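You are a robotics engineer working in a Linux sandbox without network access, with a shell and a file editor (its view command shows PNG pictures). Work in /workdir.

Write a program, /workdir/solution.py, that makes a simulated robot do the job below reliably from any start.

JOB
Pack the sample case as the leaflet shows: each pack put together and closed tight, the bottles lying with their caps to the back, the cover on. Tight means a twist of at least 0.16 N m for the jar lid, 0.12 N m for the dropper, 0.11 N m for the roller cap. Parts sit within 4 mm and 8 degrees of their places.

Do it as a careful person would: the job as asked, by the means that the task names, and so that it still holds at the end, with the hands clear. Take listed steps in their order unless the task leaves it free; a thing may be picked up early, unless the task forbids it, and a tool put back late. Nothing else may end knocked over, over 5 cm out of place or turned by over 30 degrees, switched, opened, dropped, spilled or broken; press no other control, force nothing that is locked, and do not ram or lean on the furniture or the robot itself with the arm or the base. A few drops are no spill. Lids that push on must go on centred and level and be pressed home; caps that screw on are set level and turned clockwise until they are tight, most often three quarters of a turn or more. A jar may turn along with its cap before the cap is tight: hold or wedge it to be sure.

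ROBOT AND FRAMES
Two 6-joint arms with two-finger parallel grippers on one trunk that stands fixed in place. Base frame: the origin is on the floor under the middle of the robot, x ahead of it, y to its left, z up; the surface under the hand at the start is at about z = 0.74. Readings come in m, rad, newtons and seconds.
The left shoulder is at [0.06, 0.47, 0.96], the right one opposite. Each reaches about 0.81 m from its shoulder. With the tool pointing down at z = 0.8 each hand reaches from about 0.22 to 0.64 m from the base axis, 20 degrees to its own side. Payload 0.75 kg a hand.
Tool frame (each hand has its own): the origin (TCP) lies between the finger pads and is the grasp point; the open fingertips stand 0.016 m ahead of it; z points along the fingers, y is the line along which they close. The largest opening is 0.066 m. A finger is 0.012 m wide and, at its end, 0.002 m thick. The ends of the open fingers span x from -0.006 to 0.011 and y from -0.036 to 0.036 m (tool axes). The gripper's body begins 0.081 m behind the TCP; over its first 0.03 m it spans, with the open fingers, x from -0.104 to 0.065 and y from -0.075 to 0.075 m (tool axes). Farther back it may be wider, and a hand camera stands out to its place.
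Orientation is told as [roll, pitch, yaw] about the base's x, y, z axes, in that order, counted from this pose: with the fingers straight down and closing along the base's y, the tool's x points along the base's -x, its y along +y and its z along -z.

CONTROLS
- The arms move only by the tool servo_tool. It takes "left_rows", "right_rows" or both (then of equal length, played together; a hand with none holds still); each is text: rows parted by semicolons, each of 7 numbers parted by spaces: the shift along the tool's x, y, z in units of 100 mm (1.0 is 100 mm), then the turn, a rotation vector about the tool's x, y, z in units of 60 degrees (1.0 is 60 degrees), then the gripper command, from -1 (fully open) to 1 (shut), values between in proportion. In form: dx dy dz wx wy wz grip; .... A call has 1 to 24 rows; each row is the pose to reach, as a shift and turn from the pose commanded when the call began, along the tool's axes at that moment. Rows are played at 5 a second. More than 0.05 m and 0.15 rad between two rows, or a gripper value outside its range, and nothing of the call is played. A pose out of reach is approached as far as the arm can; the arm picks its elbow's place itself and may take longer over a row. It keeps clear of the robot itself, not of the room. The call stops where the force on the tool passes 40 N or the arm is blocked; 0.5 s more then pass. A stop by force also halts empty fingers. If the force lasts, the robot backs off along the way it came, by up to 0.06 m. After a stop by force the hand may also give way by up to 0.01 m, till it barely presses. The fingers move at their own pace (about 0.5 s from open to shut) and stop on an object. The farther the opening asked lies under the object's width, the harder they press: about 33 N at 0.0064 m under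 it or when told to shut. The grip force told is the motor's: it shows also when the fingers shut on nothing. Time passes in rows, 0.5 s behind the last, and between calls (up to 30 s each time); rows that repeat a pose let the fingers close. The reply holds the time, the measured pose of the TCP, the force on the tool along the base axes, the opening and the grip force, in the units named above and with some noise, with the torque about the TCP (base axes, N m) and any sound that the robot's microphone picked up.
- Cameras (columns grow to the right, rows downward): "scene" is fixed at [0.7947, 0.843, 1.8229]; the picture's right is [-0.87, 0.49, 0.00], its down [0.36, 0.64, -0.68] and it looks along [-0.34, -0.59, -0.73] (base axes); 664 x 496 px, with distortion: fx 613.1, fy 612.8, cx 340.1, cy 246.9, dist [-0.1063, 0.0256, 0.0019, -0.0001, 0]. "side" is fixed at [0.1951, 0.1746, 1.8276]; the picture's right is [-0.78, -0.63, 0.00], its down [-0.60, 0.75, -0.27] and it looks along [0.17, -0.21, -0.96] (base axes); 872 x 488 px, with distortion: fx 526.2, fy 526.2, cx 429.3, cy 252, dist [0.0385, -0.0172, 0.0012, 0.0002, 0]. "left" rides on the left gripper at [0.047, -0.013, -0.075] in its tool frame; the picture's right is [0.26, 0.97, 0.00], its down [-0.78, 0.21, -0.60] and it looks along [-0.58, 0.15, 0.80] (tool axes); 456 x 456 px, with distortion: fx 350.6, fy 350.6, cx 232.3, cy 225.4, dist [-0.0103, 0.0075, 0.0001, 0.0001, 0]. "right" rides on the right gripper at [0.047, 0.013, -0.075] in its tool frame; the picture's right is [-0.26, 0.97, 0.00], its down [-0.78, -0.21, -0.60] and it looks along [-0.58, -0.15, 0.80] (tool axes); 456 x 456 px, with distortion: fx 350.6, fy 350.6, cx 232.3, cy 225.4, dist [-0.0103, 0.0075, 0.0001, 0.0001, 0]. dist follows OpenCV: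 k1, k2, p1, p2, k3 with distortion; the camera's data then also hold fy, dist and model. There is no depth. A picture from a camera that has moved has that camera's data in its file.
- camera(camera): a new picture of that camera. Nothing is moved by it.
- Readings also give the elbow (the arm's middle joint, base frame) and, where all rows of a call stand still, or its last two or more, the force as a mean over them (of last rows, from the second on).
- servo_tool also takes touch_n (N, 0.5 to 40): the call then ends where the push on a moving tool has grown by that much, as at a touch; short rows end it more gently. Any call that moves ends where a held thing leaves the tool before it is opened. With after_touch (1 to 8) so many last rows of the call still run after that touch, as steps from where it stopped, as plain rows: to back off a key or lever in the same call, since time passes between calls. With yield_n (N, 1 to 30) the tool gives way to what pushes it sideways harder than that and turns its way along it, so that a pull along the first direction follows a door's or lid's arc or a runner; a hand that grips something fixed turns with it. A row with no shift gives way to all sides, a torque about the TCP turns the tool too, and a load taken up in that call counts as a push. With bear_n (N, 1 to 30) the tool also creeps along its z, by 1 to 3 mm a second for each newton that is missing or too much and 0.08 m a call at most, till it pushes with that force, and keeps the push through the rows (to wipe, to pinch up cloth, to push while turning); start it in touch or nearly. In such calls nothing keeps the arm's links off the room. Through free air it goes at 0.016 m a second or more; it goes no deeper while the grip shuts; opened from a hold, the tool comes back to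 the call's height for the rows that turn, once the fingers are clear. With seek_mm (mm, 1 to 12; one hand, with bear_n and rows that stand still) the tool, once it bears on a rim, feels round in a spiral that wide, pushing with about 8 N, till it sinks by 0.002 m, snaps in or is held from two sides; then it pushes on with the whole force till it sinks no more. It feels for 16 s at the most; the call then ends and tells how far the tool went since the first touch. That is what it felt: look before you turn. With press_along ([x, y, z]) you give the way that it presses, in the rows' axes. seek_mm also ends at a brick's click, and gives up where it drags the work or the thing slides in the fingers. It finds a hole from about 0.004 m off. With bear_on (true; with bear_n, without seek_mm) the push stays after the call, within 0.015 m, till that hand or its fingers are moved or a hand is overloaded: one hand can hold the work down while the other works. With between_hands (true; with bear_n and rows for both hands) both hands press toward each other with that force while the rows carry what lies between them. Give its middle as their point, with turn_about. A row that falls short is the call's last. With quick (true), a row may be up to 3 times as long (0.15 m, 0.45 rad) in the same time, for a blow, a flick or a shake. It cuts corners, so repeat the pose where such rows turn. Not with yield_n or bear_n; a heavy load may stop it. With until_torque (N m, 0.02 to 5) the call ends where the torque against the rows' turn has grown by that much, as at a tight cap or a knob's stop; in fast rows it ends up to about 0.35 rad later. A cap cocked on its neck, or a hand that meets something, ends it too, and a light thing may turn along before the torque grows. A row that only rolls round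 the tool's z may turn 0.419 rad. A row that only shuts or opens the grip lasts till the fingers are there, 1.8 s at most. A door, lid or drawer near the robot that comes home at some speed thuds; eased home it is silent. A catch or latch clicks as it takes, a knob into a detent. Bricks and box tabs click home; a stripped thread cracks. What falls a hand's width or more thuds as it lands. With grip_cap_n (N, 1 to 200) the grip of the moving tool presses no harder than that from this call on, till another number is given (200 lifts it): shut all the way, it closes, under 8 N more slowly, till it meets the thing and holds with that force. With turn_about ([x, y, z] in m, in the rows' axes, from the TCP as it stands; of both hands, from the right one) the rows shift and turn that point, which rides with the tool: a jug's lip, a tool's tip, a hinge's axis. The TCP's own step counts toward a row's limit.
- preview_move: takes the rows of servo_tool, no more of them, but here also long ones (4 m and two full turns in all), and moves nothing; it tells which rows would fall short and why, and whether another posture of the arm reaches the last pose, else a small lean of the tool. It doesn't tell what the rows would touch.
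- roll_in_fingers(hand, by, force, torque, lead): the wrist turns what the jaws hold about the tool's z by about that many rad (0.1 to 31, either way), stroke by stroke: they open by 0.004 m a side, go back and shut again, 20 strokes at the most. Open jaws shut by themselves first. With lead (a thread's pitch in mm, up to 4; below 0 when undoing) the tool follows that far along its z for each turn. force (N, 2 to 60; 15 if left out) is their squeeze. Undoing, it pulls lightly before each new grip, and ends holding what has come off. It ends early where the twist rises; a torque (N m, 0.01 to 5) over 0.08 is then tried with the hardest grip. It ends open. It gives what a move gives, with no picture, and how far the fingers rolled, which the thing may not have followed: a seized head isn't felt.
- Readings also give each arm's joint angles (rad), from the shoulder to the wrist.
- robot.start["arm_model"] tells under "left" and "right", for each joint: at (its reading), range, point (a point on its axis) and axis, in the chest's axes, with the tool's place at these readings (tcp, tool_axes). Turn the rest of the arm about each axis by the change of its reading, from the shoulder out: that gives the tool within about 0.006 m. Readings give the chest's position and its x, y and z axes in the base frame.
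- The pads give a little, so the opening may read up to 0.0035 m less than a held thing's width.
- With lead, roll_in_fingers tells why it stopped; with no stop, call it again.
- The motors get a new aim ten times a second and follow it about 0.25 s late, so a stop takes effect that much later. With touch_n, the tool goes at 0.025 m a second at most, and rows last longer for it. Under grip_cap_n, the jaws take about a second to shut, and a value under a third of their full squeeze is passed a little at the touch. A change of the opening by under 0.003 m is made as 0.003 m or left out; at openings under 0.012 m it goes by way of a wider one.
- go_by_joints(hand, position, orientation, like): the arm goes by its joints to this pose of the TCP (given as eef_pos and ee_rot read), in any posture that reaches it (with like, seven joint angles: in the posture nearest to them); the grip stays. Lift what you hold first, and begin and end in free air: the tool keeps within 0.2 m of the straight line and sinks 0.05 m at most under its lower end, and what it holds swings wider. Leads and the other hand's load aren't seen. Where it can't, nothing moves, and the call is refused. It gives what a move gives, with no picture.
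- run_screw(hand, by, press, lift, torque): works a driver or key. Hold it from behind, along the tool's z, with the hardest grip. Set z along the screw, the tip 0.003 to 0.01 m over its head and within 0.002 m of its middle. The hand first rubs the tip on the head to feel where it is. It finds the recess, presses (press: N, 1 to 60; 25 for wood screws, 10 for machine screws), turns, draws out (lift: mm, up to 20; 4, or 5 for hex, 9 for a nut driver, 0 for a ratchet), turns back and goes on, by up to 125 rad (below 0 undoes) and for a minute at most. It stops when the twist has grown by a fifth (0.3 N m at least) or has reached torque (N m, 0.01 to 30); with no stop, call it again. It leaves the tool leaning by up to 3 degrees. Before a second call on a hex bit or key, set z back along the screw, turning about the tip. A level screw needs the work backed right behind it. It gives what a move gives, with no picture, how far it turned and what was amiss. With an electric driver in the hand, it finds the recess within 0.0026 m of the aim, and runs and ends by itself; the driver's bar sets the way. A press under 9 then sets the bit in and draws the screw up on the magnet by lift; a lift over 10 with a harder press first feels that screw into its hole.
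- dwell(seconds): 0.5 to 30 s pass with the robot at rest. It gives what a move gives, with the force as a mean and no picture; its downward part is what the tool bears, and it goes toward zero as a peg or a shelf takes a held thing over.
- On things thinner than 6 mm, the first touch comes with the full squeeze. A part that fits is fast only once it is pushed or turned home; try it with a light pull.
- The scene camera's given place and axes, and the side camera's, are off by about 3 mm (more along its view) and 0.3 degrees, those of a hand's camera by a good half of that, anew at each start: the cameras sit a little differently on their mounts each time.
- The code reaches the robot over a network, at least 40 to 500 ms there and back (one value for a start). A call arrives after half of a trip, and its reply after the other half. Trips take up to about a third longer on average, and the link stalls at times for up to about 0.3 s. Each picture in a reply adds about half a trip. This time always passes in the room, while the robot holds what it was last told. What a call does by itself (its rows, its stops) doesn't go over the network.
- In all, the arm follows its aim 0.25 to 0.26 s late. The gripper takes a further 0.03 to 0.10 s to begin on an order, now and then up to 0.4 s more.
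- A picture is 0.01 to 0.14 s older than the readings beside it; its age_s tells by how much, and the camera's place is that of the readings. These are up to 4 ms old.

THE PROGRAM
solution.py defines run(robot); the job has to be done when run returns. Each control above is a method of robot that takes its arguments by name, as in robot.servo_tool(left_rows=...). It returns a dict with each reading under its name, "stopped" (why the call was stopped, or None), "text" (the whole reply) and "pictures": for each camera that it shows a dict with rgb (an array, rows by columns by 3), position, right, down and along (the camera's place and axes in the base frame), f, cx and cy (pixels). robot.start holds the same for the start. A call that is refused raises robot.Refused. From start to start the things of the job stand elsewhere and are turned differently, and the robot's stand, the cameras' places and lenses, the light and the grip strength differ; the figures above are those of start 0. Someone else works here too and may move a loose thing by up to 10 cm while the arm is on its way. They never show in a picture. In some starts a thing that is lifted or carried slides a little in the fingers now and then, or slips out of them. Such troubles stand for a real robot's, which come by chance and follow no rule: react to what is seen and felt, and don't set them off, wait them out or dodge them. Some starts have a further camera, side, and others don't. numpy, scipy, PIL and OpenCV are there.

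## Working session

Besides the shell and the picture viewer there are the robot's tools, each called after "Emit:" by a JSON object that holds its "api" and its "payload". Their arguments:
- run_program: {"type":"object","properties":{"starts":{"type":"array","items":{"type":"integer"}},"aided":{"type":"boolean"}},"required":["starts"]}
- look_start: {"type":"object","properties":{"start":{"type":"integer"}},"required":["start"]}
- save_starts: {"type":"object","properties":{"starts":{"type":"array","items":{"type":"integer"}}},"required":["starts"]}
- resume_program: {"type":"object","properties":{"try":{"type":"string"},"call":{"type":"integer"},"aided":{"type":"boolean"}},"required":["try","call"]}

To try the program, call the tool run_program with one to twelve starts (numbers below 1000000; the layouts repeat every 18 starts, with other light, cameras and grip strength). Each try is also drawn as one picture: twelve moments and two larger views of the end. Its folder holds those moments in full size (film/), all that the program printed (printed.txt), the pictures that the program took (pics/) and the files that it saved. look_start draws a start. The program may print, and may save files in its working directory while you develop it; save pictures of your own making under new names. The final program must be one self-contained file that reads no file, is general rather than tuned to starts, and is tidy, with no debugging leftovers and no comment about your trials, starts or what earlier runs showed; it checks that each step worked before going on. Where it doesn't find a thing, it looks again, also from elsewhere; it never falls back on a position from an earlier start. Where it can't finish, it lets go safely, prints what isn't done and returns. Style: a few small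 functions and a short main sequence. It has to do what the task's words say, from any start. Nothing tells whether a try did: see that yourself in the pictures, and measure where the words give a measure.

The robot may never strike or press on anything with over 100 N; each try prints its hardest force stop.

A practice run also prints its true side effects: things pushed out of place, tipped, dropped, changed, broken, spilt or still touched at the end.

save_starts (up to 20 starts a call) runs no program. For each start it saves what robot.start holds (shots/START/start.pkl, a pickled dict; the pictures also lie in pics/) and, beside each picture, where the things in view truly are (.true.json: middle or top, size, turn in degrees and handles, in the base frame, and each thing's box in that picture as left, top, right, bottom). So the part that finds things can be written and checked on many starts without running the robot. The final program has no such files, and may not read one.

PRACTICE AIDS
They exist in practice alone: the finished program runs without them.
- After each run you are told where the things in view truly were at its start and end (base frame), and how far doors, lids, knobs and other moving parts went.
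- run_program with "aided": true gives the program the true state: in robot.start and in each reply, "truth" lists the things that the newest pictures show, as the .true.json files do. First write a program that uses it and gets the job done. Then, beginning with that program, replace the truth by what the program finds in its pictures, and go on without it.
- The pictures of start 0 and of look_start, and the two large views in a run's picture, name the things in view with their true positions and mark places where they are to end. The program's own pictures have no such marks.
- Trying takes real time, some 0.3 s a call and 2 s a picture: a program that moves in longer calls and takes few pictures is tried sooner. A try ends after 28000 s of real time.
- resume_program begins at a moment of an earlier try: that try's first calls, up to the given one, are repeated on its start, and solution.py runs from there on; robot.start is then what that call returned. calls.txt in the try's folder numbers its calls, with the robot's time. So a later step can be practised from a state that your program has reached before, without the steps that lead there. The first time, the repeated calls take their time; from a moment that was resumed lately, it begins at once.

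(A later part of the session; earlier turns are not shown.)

```bash
cd /workdir; cat src/i_skills.py
```

```text
# ---------------------------------------------------------------- planning grasps

ROUND, SQUARE, FLAT = np.arange(0, 360, 15), np.arange(0, 360, 90), np.array([0, 180])
TOP, SIDE, BOTTOM = (0, 10, 20, 30), (90, 75, 105, 60, 120, 50, 130), (180, 170, 160, 150)
Grip = namedtuple('Grip', 'pose width bonus')
Way = namedtuple('Way', 'score pose start')
Plan = namedtuple('Plan', 'score arm grip way')


def grips(width, station, leans, back, azimuths=ROUND):
    """Tool poses in a thing's frame, the first lean preferred. Lean is 0 from its top, 90 from its side (degrees);
    the fingertips reach `back` past its axis at the height `station` (mm)."""
    return [Grip(frame(Z * station * MM, heading(azimuth) * np.sin(lean * DEG) - Z * np.cos(lean * DEG),
                       heading(azimuth + side * np.pi / 2)) @ shift(np.array([-3, 0, back - 16.4]) * MM), width * MM, -0.05 * rank)
            for rank, lean in enumerate(leans) for azimuth in azimuths * DEG for side in ((1, -1) if lean % 180 else (1,))]


def watchful(options):
    """The grips from which the camera sees past the thing to what is under it; best if it looks a little aslant."""
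    slants = [angle(grip.pose[:3, :3] @ (CAMERA[1][:3, 3] * [1, 0, 1] - PADS), Z) / DEG for grip in options]
    return [grip._replace(bonus=grip.bonus - 0.3 * (slant < 15)) for grip, slant in zip(options, slants) if slant < 60]


FITTING = {
    'jar': grips(51.2, 26, TOP, 8),
    'cup': grips(46.8, 27, TOP, 3),
    'liner': grips(46.6, 7, TOP, 2.5),
    'lid': grips(53.4, 12, TOP, 8),
    'dropper': watchful(grips(23, 11, TOP + (45, 60), 6)),
    'insert': watchful(grips(14.8, 13.5, (60, 70, 50), 4) + grips(14.8, 13.5, TOP, 4)),
    'roller cap': watchful(grips(20, 17, (60, 70, 50), 6) + grips(20, 17, TOP, 8)),
    'perfume cap': watchful(grips(22.6, 17, TOP, 8) + grips(22.6, 17, (60, 70, 50), 6)),
    'dropper bottle': grips(32.2, 38, (120, 110, 100, 130), 4),
    'roller bottle': grips(19.8, 38, (120, 110, 100, 130), 4),
    'perfume bottle': grips(39.6, 40, (120, 110, 100, 130), 2, FLAT),
    'compact': grips(45.2, 14, TOP, 3, SQUARE),
    'cover': grips(23, 66, TOP + (40, 50), 7),
}
FOOT = {
    'jar': grips(51.2, 8, [180], 6),
    'cup': grips(40, 8, BOTTOM, 6),
    'liner': grips(32.5, 3, BOTTOM, 2.5),
    'lid': grips(53.4, 4, BOTTOM, 4),
    'dropper': grips(23, 6, SIDE, 6),
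    'insert': grips(10.6, 3, BOTTOM, 3),
    'roller cap': grips(20, 6, BOTTOM, 5),
    'perfume cap': grips(22.6, 6, BOTTOM, 5),
    'dropper bottle': grips(32.2, 8, [180], 6),
    'roller bottle': grips(19.8, 8, [180], 6),
    'perfume bottle': grips(39.6, 8, BOTTOM, 6, FLAT),
    'compact': grips(45.2, 4, BOTTOM, 3, SQUARE),
    'cover': [],
}
CARRYING = {
    **FITTING,
    'jar': FITTING['jar'] + grips(51.2, 13, SIDE, 6),
    'cup': FITTING['cup'] + grips(40.4, 12, SIDE, 6),
    'dropper': FITTING['dropper'] + grips(23, 8.5, SIDE, 6),
    'insert': grips(14.8, 12, SIDE, 4) + grips(14.8, 13, TOP, 4),
    'roller cap': grips(20, 13.5, SIDE, 6) + grips(20, 17, TOP, 8),
    'perfume cap': grips(22.6, 13.5, SIDE, 6) + grips(22.6, 17, TOP, 8),
    'dropper bottle': grips(32.2, 38, SIDE + (140, 40), 6),
    'roller bottle': grips(19.8, 38, SIDE + (140, 40, 30), 6),
    'perfume bottle': grips(39.6, 42, SIDE + (140, 40), 5, FLAT) + grips(39.6, 54, TOP, 6, FLAT) + grips(39.6, 18, (130, 140, 150), 5, FLAT),
}
SQUEEZE = {'cup': 3 * MM, 'liner': 3 * MM}
LIFTS = {'dropper': 80 * MM, 'cover': 65 * MM}


def grips_on(cell, thing, table):
    """A thing's grips in one of these tables; once the lid is on, the jar is taken by that."""
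    lid = cell['lid']
    if lid.parent is thing and table is not FOOT:
        return [grip._replace(pose=lid.local @ grip.pose) for grip in table['lid']]
    return table[thing.name]


def spun(pose, azimuths=ROUND):
    return [pose @ turn(Z * azimuth * DEG) for azimuth in azimuths]


def backed(pose, by=45 * MM):
    return pose @ shift(-Z * by)


def raised(pose, by):
    return shift(Z * by) @ pose


def lift(thing):
    return LIFTS.get(thing.name, 40 * MM)


def wide(grip, spare=16 * MM):
    return min(grip.width + spare, WIDEST)


def ease(q):
    """From 1 for a posture far from all limits down to 0."""
    return min(1, *((q - LOWEST) / 0.4), *((HIGHEST - q) / 0.4)) - 0.05 * abs(q[3])


def best_way(cell, arm, poses, exits, opening, but=(), floor=-np.inf):
    """The best way to one of these tool poses, if any scores above floor; 2 is the most, for an easy posture with
    room round it. A straight move must be free to each of exits(pose), and the way starts at the first of them."""
    found = [(ease(q) - 0.3 * (1 + (pose @ arm.mount)[2, 2]), index, q)
             for index, pose in enumerate(poses) if (q := arm.posture(pose)) is not None]
    best, other, nothing = None, cell.other(arm), np.zeros((0, 3))
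    ignored = [cell['board'], *but] + [other] * (not cell.pack(other))
    for score, index, q in sorted(found, reverse=True):
        if score + 1 <= floor:
            break
        lines = [arm.line(q, steps(poses[index], end)) for end in exits(poses[index])]
        if None in lines:
            continue
        balls = arm.balls(q, opening)
        above = cell['board'].distance(balls[:, :3]) - balls[:, 3]
        room = min(cell.clearance(arm, [q] + sum(lines, []), opening, nothing, ignored), above[balls[:, 3] > 8 * MM].min())
        score = min(score, *(ease(line[-1]) + 0.2 for line in lines)) + min(room / (12 * MM), 1)
        if room > 1.5 * MM and score > floor and above.min() > 0.3 * MM:
            floor, best = score, Way(score, poses[index], lines[0][-1])
    return best


def way_down(cell, arm, thing, grip, goals, but=(), floor=-np.inf):
    """The best way to set a thing, held by this grip, at one of the goals; `but` are the things that it goes into."""
    def exits(at):
        return [raised(at, lift(thing)), backed(at, 30 * MM)] + [raised(step @ at, 12 * MM) for step in lead]

    case = cell['case']
    lead = [case.pose @ step @ inv(case.pose) for step in SEATS[thing.name].lead if case in but]
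    return best_way(cell, arm, [goal @ grip.pose for goal in goals], exits, wide(grip, 8 * MM), [*cell.on(thing), *but], floor)


def holds(cell, arms, thing, options, pose):
    """The plans to take a thing that rests at pose, the best first."""
    upright = [grip for grip in options if abs(pose[2, :3] @ grip.pose[:3, 1]) < 0.2 and pose[2, :3] @ grip.pose[:3, 2] < -0.3]
    found = [(arm, grip, best_way(cell, arm, [pose @ grip.pose], lambda at: [backed(at), raised(at, lift(thing))], wide(grip),
                                  cell.on(thing.base))) for arm in arms for grip in upright]
    return sorted((Plan(way.score + grip.bonus, arm, grip, way) for arm, grip, way in found if way), key=lambda plan: -plan.score)


def plan_move(cell, thing, plans, goals, but=(), floor=0.0):
    """The best of these holds for setting the thing at one of the goals, if it scores above floor."""
    best = None
    for plan in plans:
        down = plan.score > floor and way_down(cell, plan.arm, thing, plan.grip, goals, but, floor - plan.grip.bonus)
        if down:
            floor = min(plan.score, down.score + plan.grip.bonus)
            best = plan._replace(score=floor)
    return best


def stance(shape, tipped):
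    """The pose of a shape that rests at the origin, tipped by 0 (standing), 90 (lying) or other degrees."""
    corners = carry(turn(Y * tipped * DEG), shape.corners)
    return shift(-(corners.min(0) + corners.max(0) * [1, 1, 0]) / [2, 2, 1]) @ turn(Y * tipped * DEG)


def rests(thing):
    """How far a thing may be tipped (degrees) when it is set down, the nearest to its present stance first."""
    width, _, height = np.ptp(thing.shape.corners, axis=0)
    options = [90] if thing.name in ('dropper', 'insert') else [0, 180] if width > height else [0, 90]
    return sorted(options, key=lambda tipped: abs(tipped * DEG - angle(thing.pose[:3, 2], Z)))


def alike(thing, pose):
    """The poses in which a thing fills the same room."""
    return spun(pose, ROUND if thing.shape.round and abs(pose[2, 2]) < 0.5 else FLAT)


def free_places(cell, thing, tipped, count=400):
    """Random poses on the board that leave room round the thing."""
    others = [row for row in cell.obstacles(None, [cell['board'], *cell.on(thing)]) if row[0] is not TABLE]
    skin = np.vstack([carry(inv(thing.pose) @ part.pose, part.shape.skin) for part in cell.on(thing)])
    for _ in range(count):
        x, y, yaw = cell.random.uniform(-1, 1, 3) * [0.14, 0.42, np.pi]
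        place = screw([x, y, 0, 0, 0, yaw]) @ stance(thing.shape, tipped)
        points = carry(cell['board'].pose @ place, skin)
        if ((abs(carry(place, skin)[:, :2]) < [0.148, 0.42]).all()
                and all(shape.distance(carry(back, points)).min() > 18 * MM for shape, _, back in others)):
            yield cell['board'].pose @ place


# ---------------------------------------------------------------- taking and setting down

def creep_to(arm, pose, along):
    """Goes the last stretch to pose, making up the lag on the way."""
    arm.move(shift(-along * 8 * MM) @ pose)
    arm.correct()
    arm.move(shift(-along * 3 * MM) @ pose, 0.03)
    arm.correct()
    arm.move(pose, 0.03)


def close_on(arm, thing, grip):
    """Goes in from the side of the grip, shuts the fingers and tells if the thing is between them."""
    creep_to(arm, thing.pose @ grip.pose, arm.aim[:3, 2])
    arm.grip = grip.width - SQUEEZE.get(thing.name, grip.width)
    arm.play([arm.goal] * 5)
    note('  closed on', thing.name, arm.opening * 1000, arm.lag * 1000)
    return arm.holding and -2.6 * MM < arm.opening - grip.width < 2 * MM


def centred(arm, thing):
    """The pose in the hand of a thing that the fingers have drawn to the middle between them."""
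    local = inv(arm.pose) @ thing.pose
    return shift(-Y * carry(local, Z * np.clip((PADS - local[:3, 3]) @ local[:3, 2], 0, 0.08))[1]) @ local


def approach(cell, arm, way, opening):
    """Goes to the start of a way and takes a picture from there."""
    cell.park(cell.other(arm))
    arm.grip = opening
    cell.travel(arm, way.start)
    return cell.look(arm)


def grasp(cell, thing, plan):
    note('grasp', thing.name, plan.arm.name, plan.score, plan.way.start)
    base, view = thing.base, approach(cell, plan.arm, plan.way, wide(plan.grip))
    confirm(base, *adjust(cell, [view], resting(cell, base)))
    H.check(cell, base)
    if not close_on(plan.arm, thing, plan.grip):
        base.lose()
        raise Trouble(f'missed the {thing.name}')


def lift_off(cell, arm, thing):
    thing.parent, thing.local = arm, centred(arm, thing)
    arm.move(raised(arm.aim, lift(thing)))
    measure_held(cell, cell.look(arm), thing)


def lower(arm, pose):
    """Goes down to pose in short steps, or till something holds the hand up; gives how far above pose it is."""
    lags = []  # dev
    for step in steps(arm.aim, pose, 4 * MM):
        lags.append(arm.lag[2] * 1000)  # dev
        if arm.lag[2] < -4.5 * MM:
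            break
        arm.move(step, 0.011)
    note('    lowered', np.array(lags).round(1), arm.lag * 1000, 'tips', ((arm.balls(arm.q) @ [0, 0, 1, -1]).min() - BOARD_TOP) * 1000, 'over', (arm.pose[2, 3] - pose[2, 3]) * 1000)
    return arm.pose[2, 3] - pose[2, 3]


def present_grip(thing):
    return Grip(inv(thing.local), thing.root.opening, 0)


def carry_over(cell, thing, goals, but=()):
    """Brings a held thing above the goal that suits the arm best; gives that goal and a picture from there."""
    arm = thing.root
    way = way_down(cell, arm, thing, present_grip(thing), goals, but)
    if not way:
        raise Trouble(f'found no way to set the {thing.name} down')
    cell.travel(arm, way.start)
    goal, view = way.pose @ thing.local, cell.look(arm)
    measure_held(cell, view, thing)
    return goal, view


def set_down(cell, thing, goals):
    arm, (goal, _) = thing.root, carry_over(cell, thing, goals)
    arm.move(raised(goal @ inv(thing.local), 6 * MM))
    arm.settle()
    lower(arm, raised(goal @ inv(thing.local), -1.5 * MM))
    let_go(arm, thing, goal)


def let_go(arm, thing, pose, parent=None, rise=0.0):
    arm.move(raised(arm.aim, rise - arm.lag[2]))
    thing.put(pose, parent)
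    release(arm, 30 * MM)


def release(arm, back=45 * MM):
    arm.set_grip(arm.opening + 8 * MM)
    arm.move(backed(arm.aim, back))


def put_aside(cell, thing):
    """Sets a held thing down at a free place, if need be from a little above it; tells if there was a way."""
    for drop, tipped in itertools.product((0, 3 * MM, 6 * MM), rests(thing)):
        goals = [raised(goal, drop) for pose in free_places(cell, thing, tipped, 150) for goal in alike(thing, pose)]
        if way_down(cell, thing.root, thing, present_grip(thing), goals):
            set_down(cell, thing, goals)
            thing.put(raised(thing.pose, -drop))
            return True
    return False


def relocate(cell, thing, tipped, rate, floor):
    """Sets a thing down at a free place, if one rates above floor and an arm can take it there; with a low floor, by any grip."""
    empty_hands(cell)
    plans, best = holds(cell, cell.arms, thing, grips_on(cell, thing, CARRYING), thing.pose), None
    if floor <= 0.3:
        plans = [plan._replace(score=plan.score + max(0, 1.2 - plans[0].score)) for plan in plans]
    for pose in free_places(cell, thing, tipped):
        if floor > min(1.6, plans[0].score - 0.1 if plans else 0):
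            break
        plan = plan_move(cell, thing, plans, alike(thing, pose), floor=floor)
        score = plan and min(plan.score, rate(pose))
        if plan and score > floor:
            best, floor = (plan, pose), score + 0.05
    note('relocate', thing.name, floor, best and best[1][:3, 3])
    if best:
        grasp(cell, thing, best[0])
        lift_off(cell, best[0].arm, thing)
        set_down(cell, thing, alike(thing, best[1]))
    return bool(best)


def make_room(cell, thing):
    """Moves the nearest loose part away from a thing that is hemmed in."""
    parts = [part for part in cell.loose() if part is not thing and part.name in CARRYING and part.distance(thing.middle) < 0.08]
    return any(relocate(cell, part, rests(part)[0], lambda pose: 1.7 * (norm(pose[:3, 3] - thing.middle) > 0.14), 0.3)
               for part in sorted(parts, key=lambda part: part.distance(thing.middle)))
```

Emit:
{"api": "resume_program", "payload": {"try": "044_start11", "call": 647, "aided": true}}

```text
start 11: the program ran to its end; ended at 2072 s after 594 calls; force stops 0; side effects: none; picture: runs/045_start11/film.png
truly, at the start (base frame, m): cream jar middle [0.314, 0.474, 0.763], turned -32.0 degrees; inner cup middle [0.361, 0.351, 0.764], turned 141.0 degrees; jar liner middle [0.318, 0.165, 0.754], turned -23.0 degrees; dropper bottle middle [0.444, -0.259, 0.788], turned 146.0 degrees; roller bottle middle [0.357, -0.291, 0.781], turned -112.0 degrees; perfume bottle middle [0.389, -0.355, 0.791], turned 177.0 degrees; powder compact middle [0.436, -0.158, 0.759], turned 1.0 degrees; case cover middle [0.519, 0.37, 0.787], turned 93.0 degrees; jar lid middle [0.369, 0.034, 0.758], turned -148.0 degrees; dropper middle [0.537, -0.18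, 0.809], turned -90.0 degrees; roller insert middle [0.417, -0.407, 0.757], turned 84.0 degrees; roller cap middle [0.345, -0.412, 0.76], turned -111.0 degrees; perfume cap middle [0.415, -0.315, 0.763], turned -90.0 degrees; kitting board middle [0.452, 0.02, 0.745], turned -90.0 degrees; sample case middle [0.497, 0.02, 0.763], turned -90.0 degrees; dropper hanger middle [0.537, -0.18, 0.782], turned -90.0 degrees
truly, at the end (base frame, m): cream jar middle [0.528, 0.103, 0.778], turned -146.0 degrees; inner cup middle [0.529, 0.103, 0.781], turned 113.0 degrees; jar liner middle [0.529, 0.103, 0.793], turned 123.0 degrees; dropper bottle middle [0.483, 0.038, 0.779], turned 91.0 degrees; roller bottle middle [0.494, -0.009, 0.781], turned -93.0 degrees; perfume bottle middle [0.499, -0.063, 0.782], turned -89.0 degrees; powder compact middle [0.462, 0.104, 0.781], turned -179.0 degrees; case cover middle [0.519, 0.37, 0.787], turned 93.0 degrees; jar lid middle [0.528, 0.103, 0.793], turned -103.0 degrees; dropper middle [0.503, 0.038, 0.779], turned -89.0 degrees; roller insert middle [0.527, -0.008, 0.785], turned 93.0 degrees; roller cap middle [0.527, -0.008, 0.785], turned -88.0 degrees; perfume cap middle [0.531, -0.062, 0.786], turned 83.0 degrees; dropper hanger middle [0.537, -0.18, 0.782], turned -90.0 degrees
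```

```bash
cd /workdir; echo 9 > which.txt; grep -v adjust runs/045_start11/printed.txt | grep -E "PAIR|TRUTH|TROUBLE|Stopped" | cut -c1-260
```

```text
(no output)
```

Emit:
{"api": "resume_program", "payload": {"try": "044_start9", "call": 665, "aided": true}}

```text
start 9: the program ran to its end; ended at 2204 s after 580 calls; force stops 0; side effects: none; picture: runs/046_start9/film.png
truly, at the start (base frame, m): cream jar middle [0.297, 0.413, 0.766], turned -32.0 degrees; inner cup middle [0.513, 0.192, 0.764], turned 48.0 degrees; jar liner middle [0.289, 0.138, 0.754], turned -60.0 degrees; dropper bottle middle [0.392, -0.149, 0.788], turned 37.0 degrees; roller bottle middle [0.264, -0.253, 0.781], turned 116.0 degrees; perfume bottle middle [0.311, -0.074, 0.791], turned 41.0 degrees; powder compact middle [0.287, -0.409, 0.759], turned -12.0 degrees; case cover middle [0.455, 0.382, 0.787], turned 88.0 degrees; jar lid middle [0.297, 0.037, 0.758], turned 128.0 degrees; dropper middle [0.487, -0.18, 0.809], turned -90.0 degrees; roller insert middle [0.516, -0.368, 0.757], turned 38.0 degrees; roller cap middle [0.344, -0.417, 0.76], turned 4.0 degrees; perfume cap middle [0.453, -0.401, 0.763], turned 29.0 degrees; dropper hanger middle [0.487, -0.18, 0.782], turned -90.0 degrees; kitting board middle [0.402, 0.02, 0.745], turned -90.0 degrees; sample case middle [0.447, 0.02, 0.763], turned -90.0 degrees
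truly, at the end (base frame, m): cream jar middle [0.479, 0.102, 0.778], turned -47.0 degrees; inner cup middle [0.479, 0.103, 0.781], turned -99.0 degrees; jar liner middle [0.48, 0.103, 0.793], turned 174.0 degrees; dropper bottle middle [0.428, 0.034, 0.783], turned -85.0 degrees; roller bottle middle [0.437, -0.011, 0.777], turned -90.0 degrees; perfume bottle middle [0.444, -0.066, 0.782], turned -88.0 degrees; powder compact middle [0.407, 0.099, 0.78], turned -178.0 degrees; case cover middle [0.455, 0.382, 0.787], turned 88.0 degrees; jar lid middle [0.479, 0.102, 0.793], turned 127.0 degrees; dropper middle [0.447, 0.036, 0.779], turned 110.0 degrees; roller insert middle [0.47, -0.011, 0.777], turned 90.0 degrees; roller cap middle [0.471, -0.011, 0.777], turned 0.0 degrees; perfume cap middle [0.477, -0.065, 0.782], turned 92.0 degrees; dropper hanger middle [0.487, -0.18, 0.782], turned -90.0 degrees
```

```bash
cd /workdir; ls runs/045_start11 | head -40; ls runs/046_start9 | head; wc runs/045_start11/printed.txt; tail -5 runs/045_start11/printed.txt | cut -c1-300; cat harness.py
```

```text
calls.txt
cp_0647_put_in_dropper_bottle.pkl
cp_0719_put_in_insert.pkl
cp_0759_press_home_insert.pkl
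cp_0771_put_in_roller_cap.pkl
cp_0840_screw_tight_roller_cap.pkl
cp_0932_put_in_roller_bottle.pkl
cp_0997_put_in_perfume_cap.pkl
cp_1038_press_home_perfume_cap.pkl
cp_1050_put_in_perfume_bottle.pkl
cp_1144_put_in_compact.pkl
film
film.png
log.txt
looks
pics
printed.txt
s_0660_hold_dropper bottle.jpg
s_0681_mate_dropper bottle0.jpg
s_0681_mate_dropper bottle1.jpg
s_0681_mate_dropper bottle2.jpg
s_0749_mate_insert.jpg
s_0823_mate_roller cap.jpg
s_0864_hold_roller bottle.jpg
s_0913_hold_roller bottle.jpg
s_0942_hold_roller bottle.jpg
s_0962_mate_roller bottle0.jpg
s_0962_mate_roller bottle1.jpg
s_0962_mate_roller bottle2.jpg
s_1025_mate_perfume cap.jpg
s_1107_mate_perfume bottle0.jpg
s_1107_mate_perfume bottle1.jpg
s_1107_mate_perfume bottle2.jpg
s_1202_mate_compact0.jpg
s_1202_mate_compact1.jpg
s_1202_mate_compact2.jpg
solution.py
calls.txt
cp_0665_put_in_dropper_bottle.pkl
cp_0736_put_in_insert.pkl
cp_0774_press_home_insert.pkl
cp_0787_put_in_roller_cap.pkl
cp_0853_screw_tight_roller_cap.pkl
cp_0945_put_in_roller_bottle.pkl
cp_1023_put_in_perfume_cap.pkl
cp_1067_press_home_perfume_cap.pkl
cp_1079_put_in_perfume_bottle.pkl
0 0 0 runs/045_start11/printed.txt
"""dev: loads the sources into one namespace, logs, checkpoints"""
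import os
os.environ.setdefault('OPENBLAS_NUM_THREADS','1')
import sys,glob,pickle,time,types,traceback,json
import numpy as np,cv2
cv2.setNumThreads(1)
np.set_printoptions(suppress=True,linewidth=250)
sol=types.ModuleType('sol'); sys.modules['sol']=sol
STATE=dict(calls=0,t=0,log=None,pics=0,cell=None,t0=time.time())
def note(*a):
    line=f"[{STATE['calls']} {STATE['t']:.0f}s cpu{time.process_time():.0f}] "+' '.join(str(x.round(2).tolist() if isinstance(x,np.ndarray) else round(float(x),3) if isinstance(x,(float,np.floating)) else x) for x in a)
    if STATE['log']: STATE['log'].write(line+'\n'); STATE['log'].flush()
    else: print(line)
sol.note=note; sol.H=sys.modules[__name__]
for f in sorted(glob.glob('/workdir/src/*.py')): exec(compile(open(f).read(),f,'exec'),sol.__dict__)
NAMES={'cream jar':'jar','inner cup':'cup','jar liner':'liner','jar lid':'lid','powder compact':'compact','case cover':'cover','roller insert':'insert','kitting board':'board','sample case':'case','dropper hanger':'hanger'}
class Spy:
    def __init__(s,robot): s.robot=robot; s.start=robot.start; s.Refused=robot.Refused; s.truth={}; s.take(robot.start); s.last=robot.start; s.picture=None
    def take(s,r):
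        for t in r.get('truth',[]) or []:
            n=NAMES.get(t['name'],t['name']); old=s.truth.get(n)
            if 'pictures' in r and r['pictures'] or not old: s.truth[n]=dict(t,call=STATE['calls'])
    def __getattr__(s,name):
        def f(**kw):
            STATE['calls']+=1
            try: r=getattr(s.robot,name)(**kw)
            except s.Refused as e:
                STATE['calls']-=1; note('  REFUSED',name,str(e),{k:np.round(v,3).tolist() if isinstance(v,list) else v[:60] if isinstance(v,str) else v for k,v in kw.items()},[(s.last[h+'_joint angles'],s.last[h+'_eef_pos']) for h in('left','right') if kw.get('hand',h)==h]); raise
            s.take(r); STATE['t']=r.get('time_s',STATE['t'])
            if 'time_s' in r:
                s.last=r
                extra=[l for l in r['text'].split('\n') if not l.startswith(('left_','right_','time_s','chest','truth','hardest press','stops so far','hardest force')) and 'joints allow' not in l]
                if extra: note('  said',name,extra,[r[h+'_joint angles'] for h in('left','right')] if r.get('stopped') else '')
            else: s.picture=r['pictures'][kw['camera']]; STATE['pics']+=1
            return r
        return f
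def begin(robot):
    STATE['log']=open('log.txt','w'); return Spy(robot)
def save(cell,tag):
    robot=cell.robot
    if not isinstance(robot,Spy): return
    cell.robot=None
    pickle.dump((cell,STATE['calls']),open(f"cp_{STATE['calls']:04d}_{tag}.pkl",'wb')); cell.robot=robot; note('==',tag)
def restore(robot,path):
    cell,STATE['calls']=pickle.load(open(glob.glob('/workdir/runs/'+path)[0],'rb')); cell.robot=robot; cell.heard=''
    for a in cell.arms: a.read(robot.start)
    return cell
def check(cell,*things):
    robot=cell.robot
    if not isinstance(robot,Spy) or not robot.truth: return
    out=[]
    for th in things:
        t=robot.truth.get(th.name)
        if t and th.known:
            d=(th.middle-t['centre'])*1000; tilt=sol.angle(th.pose[:3,2],sol.Z)/sol.DEG
            out.append(f"{th.name} d={d.round(1).tolist()} tilt {tilt:.0f}/{t['tilt']:.0f}"+(f" yaw {np.degrees(np.arctan2(*th.pose[1::-1,2])):.0f}/{t['yaw']:.0f}" if tilt>10 else '')+('' if t['call']>=STATE['calls']-8 else ' OLD'))
    note('    true?',*out)
def true_pose(t,name):
    s=sol; h=t['size'][2]
    if name=='board': return s.shift([*t['centre'][:2],0.75])
    if name in('case','hanger'): return s.shift([*t['centre'][:2],0.75])
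    T=s.shift(t['centre'])@s.turn(s.Z*t['yaw']*s.DEG)@s.turn(s.Y*t['tilt']*s.DEG)@s.shift([0,0,-h/2])
    return T@s.shift([0,0,0.052]) if name=='dropper' else T

import copyreg
def _shape(key): return SH[key]
SH=dict(sol.SHAPES,LEAFLET=sol.TABLE,TABLE=sol.TABLE,UNKNOWN=sol.UNKNOWN,STAND=sol.STAND); KEY={id(v):k for k,v in SH.items()}
copyreg.pickle(sol.Shape,lambda s:(_shape,(KEY[id(s)],)) if id(s) in KEY else (object.__new__,(sol.Shape,),s.__dict__))
copyreg.pickle(sol.View,lambda v:(type(None),()))
_look=sol.Cell.look
def look(cell,arm=None):
    v=_look(cell,arm); robot=cell.robot
    if isinstance(robot,Spy):
        os.makedirs('looks',exist_ok=True); cell.robot=None; v.tag=f"{STATE['calls']:04d}"
        pickle.dump((cell,arm,robot.picture,robot.truth),open(f"looks/{v.tag}.pkl",'wb')); cell.robot=robot
    return v
sol.Cell.look=look
class Fake:
    Refused=KeyError
    def __init__(s,p): s.p=p
    def dwell(s,**k): return {}
    def camera(s,camera): return {'pictures':{camera:s.p}}
def replay(path):
    cell,arm,p,truth=pickle.load(open(path,'rb')); cell.robot=Fake(p); v=_look(cell,arm); v.truth=truth; v.tag=os.path.basename(path)[:-4]; return cell,v
def overlay(cell,v,things,k=2,half=None,at=None):
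    from devvis import draw
    cell.furnish(v); p=v.project(sol.carry(things[0].seen(v),things[0].shape.middle) if at is None else at)
    return draw(sol.__dict__,v,[(t.shape,t.seen(v),[t]) for t in things],k,None if half is None else (*p,half))
def show(cell,v,things,tag,k=2,half=110):
    cv2.imwrite(f"s_{STATE['calls']:04d}_{tag}.jpg",overlay(cell,v,things,k,half)[...,::-1])

def crash():
    t,e,tb=sys.exc_info(); note('CRASH',t.__name__,e,'|',' < '.join(f'{f.name}:{f.lineno}' for f in traceback.extract_tb(tb)[::-1]))
```

```bash
cd /workdir; for r in 045_start11 046_start9; do grep -E "PAIR|TRUTH|TROUBLE|Stopped|CRASH|lowered" runs/$r/log.txt | cut -c1-330; done; cat src/c_vision.py
```

```text
[690 1219s cpu6]     lowered [1.0, -2.7, -1.6, 1.7, 0.7, -1.9] [1.53, -3.01, -4.47] tips 19.176 over 4.467
[701 1240s cpu6] PAIR dropper bottle std
[707 1249s cpu6] PAIR dropper bottle std
[713 1259s cpu7] PAIR dropper bottle sides
[719 1270s cpu7] PAIR dropper bottle sides
[719 1270s cpu7] TRUTH {'name': 'dropper bottle', 'centre': [0.484, 0.039, 0.779], 'size': [0.032, 0.032, 0.076], 'yaw': 92.0, 'tilt': 89, 'foot_top_z': [0.756, 0.802], 'call': 719}
[756 1326s cpu9]     lowered [0.2, -0.5, 0.1] [0.08, -0.0, -1.25] tips 22.297 over 1.247
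[769 1342s cpu9]     lowered [0.9, -2.3] [-1.76, -1.14, -5.02] tips 72.861 over 5.023
[797 1383s cpu10]     lowered [0.4, -0.1] [0.06, 0.3, -2.74] tips 2.071 over 2.744
[827 1421s cpu11]     lowered [-1.6, -1.0, -2.1, -5.9] [-2.18, -0.05, -5.87] tips 46.749 over 17.368
[837 1431s cpu11]     lowered [-1.7, -1.5, -2.8, -1.7, -1.4, -2.0] [1.36, -1.21, -2.15] tips 31.601 over 2.154
[968 1623s cpu19]     lowered [1.5, -0.1, -1.3, -3.9, -6.0] [0.42, -2.02, -5.99] tips 23.699 over 9.588
[979 1642s cpu19] PAIR roller bottle std
[985 1650s cpu20] PAIR roller bottle std
[991 1658s cpu20] PAIR roller bottle sides
[997 1668s cpu21] PAIR roller bottle sides
[997 1668s cpu21] TRUTH {'name': 'roller bottle', 'centre': [0.494, -0.008, 0.781], 'size': [0.02, 0.02, 0.063], 'yaw': -94.0, 'tilt': 83, 'foot_top_z': [0.763, 0.798], 'call': 997}
[1035 1717s cpu24]     lowered [3.2, 2.4, 2.2, 1.7, 3.1, 1.5] [-0.77, -0.45, -1.42] tips 69.081 over 1.421
[1047 1732s cpu24]     lowered [0.4, -1.3] [-1.28, -0.22, -4.47] tips 89.27 over 4.474
[1078 1784s cpu27]     lowered [-0.6, 0.9] [1.11, 1.45, -0.19] tips 4.95 over 0.191
[1113 1842s cpu30]     lowered [2.8, 2.2, -0.4, -2.8, -5.7] [-1.68, -0.72, -5.73] tips 29.951 over 12.734
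[1123 1854s cpu30] PAIR perfume bottle std
[1129 1863s cpu30] PAIR perfume bottle std
[1136 1879s cpu31] PAIR perfume bottle sides
[1144 1898s cpu31] PAIR perfume bottle sides
[1144 1898s cpu31] TRUTH {'name': 'perfume bottle', 'centre': [0.499, -0.063, 0.782], 'size': [0.04, 0.024, 0.082], 'yaw': -89.0, 'tilt': 82, 'foot_top_z': [0.764, 0.799], 'call': 1144}
[1173 1951s cpu34]     lowered [0.1, -0.8] [0.58, 1.13, -4.58] tips 9.761 over 4.575
[1208 2015s cpu36]     lowered [-0.4, 0.6, -2.1, -4.4, -7.3] [-2.86, 1.69, -7.34] tips 34.621 over 10.745
[1218 2027s cpu36] PAIR compact std
[1226 2041s cpu36] PAIR compact std
[1233 2054s cpu37] PAIR compact sides
[1240 2067s cpu37] PAIR compact sides
[1240 2067s cpu37] TRUTH {'name': 'powder compact', 'centre': [0.462, 0.104, 0.781], 'size': [0.046, 0.046, 0.018], 'yaw': -179.0, 'tilt': 13, 'foot_top_z': [0.767, 0.795], 'call': 1240}
[705 1331s cpu5]     lowered [1.4, -1.4, -0.4, -3.2, -5.1] [-0.93, -1.5, -5.06] tips 27.363 over 12.396
[716 1352s cpu6] PAIR dropper bottle std
[723 1365s cpu6] PAIR dropper bottle std
[730 1378s cpu6] PAIR dropper bottle sides
[736 1390s cpu7] PAIR dropper bottle sides
[736 1390s cpu7] TRUTH {'name': 'dropper bottle', 'centre': [0.428, 0.039, 0.784], 'size': [0.032, 0.032, 0.076], 'yaw': -83.0, 'tilt': 104, 'foot_top_z': [0.756, 0.811], 'call': 736}
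[771 1443s cpu8]     lowered [-1.6, -1.0, -1.3] [0.23, -0.73, -4.78] tips 34.647 over 4.783
[784 1460s cpu8]     lowered [-0.4, -1.6] [-2.42, -2.59, -5.1] tips 72.955 over 5.1
[816 1502s cpu10]     lowered [-1.3, -1.5] [-0.31, 0.73, -4.86] tips 5.04 over 4.862
[844 1537s cpu11]     lowered [2.2, 0.0, -2.4, -4.6] [-0.16, -1.87, -4.6] tips 45.686 over 16.104
[850 1543s cpu11]     lowered [-0.6, -0.2, 0.6, 0.2, -0.8] [0.48, -0.25, -2.14] tips 32.224 over 2.139
[991 1775s cpu19]     lowered [0.9, -1.8, -1.8, -0.9, -2.8] [-1.98, 0.17, -3.52] tips 22.53 over 3.518
[1001 1788s cpu20] PAIR roller bottle std
[1008 1800s cpu20] PAIR roller bottle std
[1016 1816s cpu20] PAIR roller bottle sides
[1023 1832s cpu21] PAIR roller bottle sides
[1023 1832s cpu21] TRUTH {'name': 'roller bottle', 'centre': [0.437, -0.012, 0.777], 'size': [0.02, 0.02, 0.063], 'yaw': -90.0, 'tilt': 90, 'foot_top_z': [0.763, 0.791], 'call': 1023}
[1064 1893s cpu25]     lowered [-1.6, -1.2, -0.5, -1.9, -2.0, -1.9] [0.1, 0.5, -1.5] tips 69.296 over 1.5
[1076 1906s cpu25]     lowered [0.2, -0.4] [-0.58, -0.74, -3.39] tips 88.133 over 3.387
[1111 1969s cpu28]     lowered [0.8, -0.9] [0.08, -1.16, -1.32] tips 4.833 over 1.316
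[1146 2021s cpu31]     lowered [1.6, 0.4, -0.8, -3.1, -5.8] [-2.1, -1.65, -5.75] tips 30.73 over 12.755
[1157 2038s cpu31] PAIR perfume bottle std
[1163 2048s cpu31] PAIR perfume bottle std
[1170 2062s cpu32] PAIR perfume bottle sides
[1176 2074s cpu32] PAIR perfume bottle sides
[1176 2074s cpu32] TRUTH {'name': 'perfume bottle', 'centre': [0.444, -0.066, 0.782], 'size': [0.04, 0.024, 0.082], 'yaw': -88.0, 'tilt': 90, 'foot_top_z': [0.764, 0.799], 'call': 1176}
[1212 2138s cpu34]     lowered [-0.6, -3.3, -2.7, -4.7] [-1.96, -1.31, -4.72] tips 33.193 over 11.52
[1222 2156s cpu35] PAIR compact std
[1228 2165s cpu35] PAIR compact std
[1234 2176s cpu35] PAIR compact sides
[1243 2195s cpu36] PAIR compact sides
[1243 2195s cpu36] TRUTH {'name': 'powder compact', 'centre': [0.407, 0.099, 0.78], 'size': [0.046, 0.046, 0.018], 'yaw': -178.0, 'tilt': 12, 'foot_top_z': [0.767, 0.794], 'call': 1243}


# ---------------------------------------------------------------- pictures

def sample(image, pixels):
    """The image at these (column, row) places, zero outside it."""
    flat = pixels.reshape(-1, 2).astype(np.float32)
    grid = np.pad(flat, ((0, -len(flat) % 1024 + 1024), (0, 0))).reshape(-1, 1024, 2)
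    values = cv2.remap(image, grid, None, cv2.INTER_LINEAR).reshape(-1, image.shape[2])
    return values[:len(flat)].reshape(*pixels.shape[:-1], image.shape[2])


class View:
    """An undistorted picture with its edges, and the pose that its camera was said to have."""

    def __init__(self, picture):
        self.focus = np.array([picture['f'], picture.get('fy', picture['f'])])
        self.centre = np.array([picture['cx'], picture['cy']])
        matrix = np.r_[np.c_[np.diag(self.focus), self.centre], [Z]]
        self.size = np.array(picture['rgb'].shape[1::-1])
        maps = cv2.initUndistortRectifyMap(matrix, np.array(picture.get('dist', np.zeros(5)), float), None, matrix,
                                           tuple(map(int, self.size)), cv2.CV_32FC1)
        self.rgb = cv2.remap(np.uint8(picture['rgb']), *maps, cv2.INTER_CUBIC, borderMode=cv2.BORDER_REPLICATE)
        self.told = frame(picture['position'], picture['along'], picture['down'])
        self.pose = self.told
        self.blockers = []

    @lru_cache(8)
    def tensor(self):
        """The products of the colour gradients at each pixel, and the level under which they are faint."""
        rgb = cv2.GaussianBlur(np.float32(self.rgb), (0, 0), 0.7)
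        across, down = (cv2.Scharr(rgb, -1, *order, scale=1 / 32) for order in ((1, 0), (0, 1)))
        xx, xy, yy = (across * across).sum(2), (across * down).sum(2), (down * down).sum(2)
        grain = float(np.percentile((xx + yy)[::3, ::3], 30)) ** 0.5
        return np.dstack([xx, xy, yy, (0.5 + grain + 0.006 * cv2.blur(rgb.mean(2), (9, 9))) ** 2])

    @lru_cache(40)
    def flow(self, blur):
        """How clearly there is an edge at each pixel, in thousandths, as a vector at twice the angle of its normal."""
        xx, xy, yy, faint = np.moveaxis(self.tensor(), -1, 0)
        return np.int16(1000 * cv2.GaussianBlur(np.dstack([xx - yy, 2 * xy]) / (xx + yy + faint)[..., None], (0, 0), blur))

    def project(self, points):
        return points[..., :2] / np.maximum(points[..., 2:], 0.005) * self.focus + self.centre

    def inside(self, pixels, border=3):
        return ((pixels > border) & (pixels < self.size - 1 - border)).all(-1)

    def normals(self, points, tangents):
        """The directions in the picture across edges that are given in the camera's frame."""
        along = tangents[..., :2] * points[..., 2:] - points[..., :2] * tangents[..., 2:]
        return unit(along[..., ::-1] * [1, -1])

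    def hidden(self, points, but=(), extra=0.0):
        """Which points (in the camera's frame) lie behind known things other than these, grown by extra."""
        hidden = np.zeros(len(points), bool)
        for owner, shape, pose, margin in self.blockers if len(points) else ():
            middle = carry(pose, shape.middle)
            share = np.clip(points @ middle / (points ** 2).sum(1), 0, 1)
            near = norm(points * share[:, None] - middle, axis=1) < shape.radius + 0.005
            if owner not in but and near.any():
                back = inv(pose)
                hidden[near] |= shape.hides(carry(back, points[near]), back[:3, 3], margin + extra)
        return hidden

    def outline(self, shape, pose, but=(), creases=True):
        """The edge points and tangents of a shape at this pose (in the camera's frame) that are in sight."""
        points, tangents = shape.outline(inv(pose)[:3, 3], creases)
        seen = carry(pose, points)
        keep = np.unique((self.project(seen) / 3).round() @ [1, 1j], return_index=True)[1]
        keep = np.sort(keep[self.inside(self.project(seen[keep])) & (seen[keep, 2] > 0.02)])
        keep = keep[~self.hidden(seen[keep], but)]
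        return points[keep], tangents[keep]

    def agreement(self, outline, poses, blur):
        """For each pose, the sum over the outline of how clearly the picture has an edge along it (0 to 1 each)."""
        points = outline[0] @ np.swapaxes(poses[..., :3, :3], -1, -2) + poses[..., None, :3, 3]
        first = poses.reshape(-1, 4, 4)[poses.size // 32]
        u, v = self.normals(carry(first, outline[0]), outline[1] @ first[:3, :3].T).T
        return np.tensordot(sample(self.flow(blur), self.project(points)), np.c_[u * u - v * v, 2 * u * v] / 1000)

    def edges(self, outline, pose, reach):
        """How far (pixels) the picture's edges lie off the outline, their weights, the rates by a step of pose,
        and how many points match, less those that do so only because they all run one way."""
        points = carry(pose, outline[0])
        normals = self.normals(points, outline[1] @ pose[:3, :3].T)
        steps = np.arange(-np.ceil(reach) - 1, np.ceil(reach) + 2)
        across = self.project(points)[:, None] + steps[:, None] * normals[:, None]
        aside = (normals[:, ::-1] * [1, -1])[:, None]
        xx, xy, yy, faint = np.moveaxis(sum(sample(self.tensor(), across + k * aside) for k in (-1, 0, 1)) / 3, -1, 0)
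        u, v = normals.T[..., None]
        power = np.maximum(u * u * xx + 2 * u * v * xy + v * v * yy, 1e-6)
        clearness = np.maximum(2 * power - xx - yy, 0) / (xx + yy + faint + 1e-6)
        before, peak, after = (np.log(power)[:, k:len(steps) - 2 + k] for k in range(3))
        offsets = steps[1:-1] + (after - before) / np.maximum(2 * (2 * peak - before - after), 1e-6)
        weights = clearness[:, 1:-1] ** 2 * np.exp(-2 * (offsets / reach) ** 2) * ((peak > before) & (peak >= after))
        best = np.arange(len(points)), weights.argmax(1)
        pull = normals * self.focus / points[:, 2:]
        pull = np.c_[pull, -(pull * points[:, :2]).sum(1) / points[:, 2]] @ pose[:3, :3]
        weights = weights[best]
        one_way = abs((weights - weights.sum() / max(len(weights), 1)) @ (normals @ [1, 1j]) ** 2)
        return np.clip(offsets[best], -reach, reach), weights, np.c_[pull, np.cross(outline[0], pull)], weights.sum() - one_way


class Sight(namedtuple('Sight', 'view shape but creases', defaults=[(), True])):
    """A shape in a picture; the things listed in `but` do not hide it."""

    def outline(self, pose):
        return self.view.outline(self.shape, pose, self.but, self.creases)


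Fit = namedtuple('Fit', 'x spread match count information')


def fit(sights, place, spread, reaches=(6, 6, 4, 3, 2, 2, 2), x=None, worth=np.inf):
    """Finds the x, near zero within spread, for which the shapes at the poses place(x) best lie on the edges.

    Neighbouring edge points err alike, so all of a sight's points count for `worth` separate ones at the most.
    """
    spread = np.asarray(spread, float)
    x = np.zeros(len(spread)) if x is None else np.array(x, float)
    free = np.flatnonzero(spread)
    for count, reach in enumerate(reaches):
        poses = place(x)
        if count % 3 == 0:
            outlines = [sight.outline(pose) for sight, pose in zip(sights, poses)]
            nudged = [place(x + 1e-5 * np.eye(len(x))[i]) for i in free]
            rates = [np.array([small_step(pose, n[k]) for n in nudged]).T / 1e-5 for k, pose in enumerate(poses)]
        information, gradient, match = np.diag(spread[free] ** -2.0), -x[free] / spread[free] ** 2, []
        for sight, outline, pose, rate in zip(sights, outlines, poses, rates):
            offsets, weights, pull, matched = sight.view.edges(outline, pose, reach)
            match.append(matched)
            pull, weights = pull @ rate, weights / (1 + weights.sum() / worth)
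            information += pull.T @ (pull * weights[:, None])
            gradient += pull.T @ (weights * offsets)
        x[free] += np.linalg.solve(information, gradient)
    left = np.zeros(len(x))
    left[free] = np.sqrt(np.diag(inv(information)))
    return Fit(x, left, np.array(match), np.array([len(o[0]) for o in outlines]), information)
```

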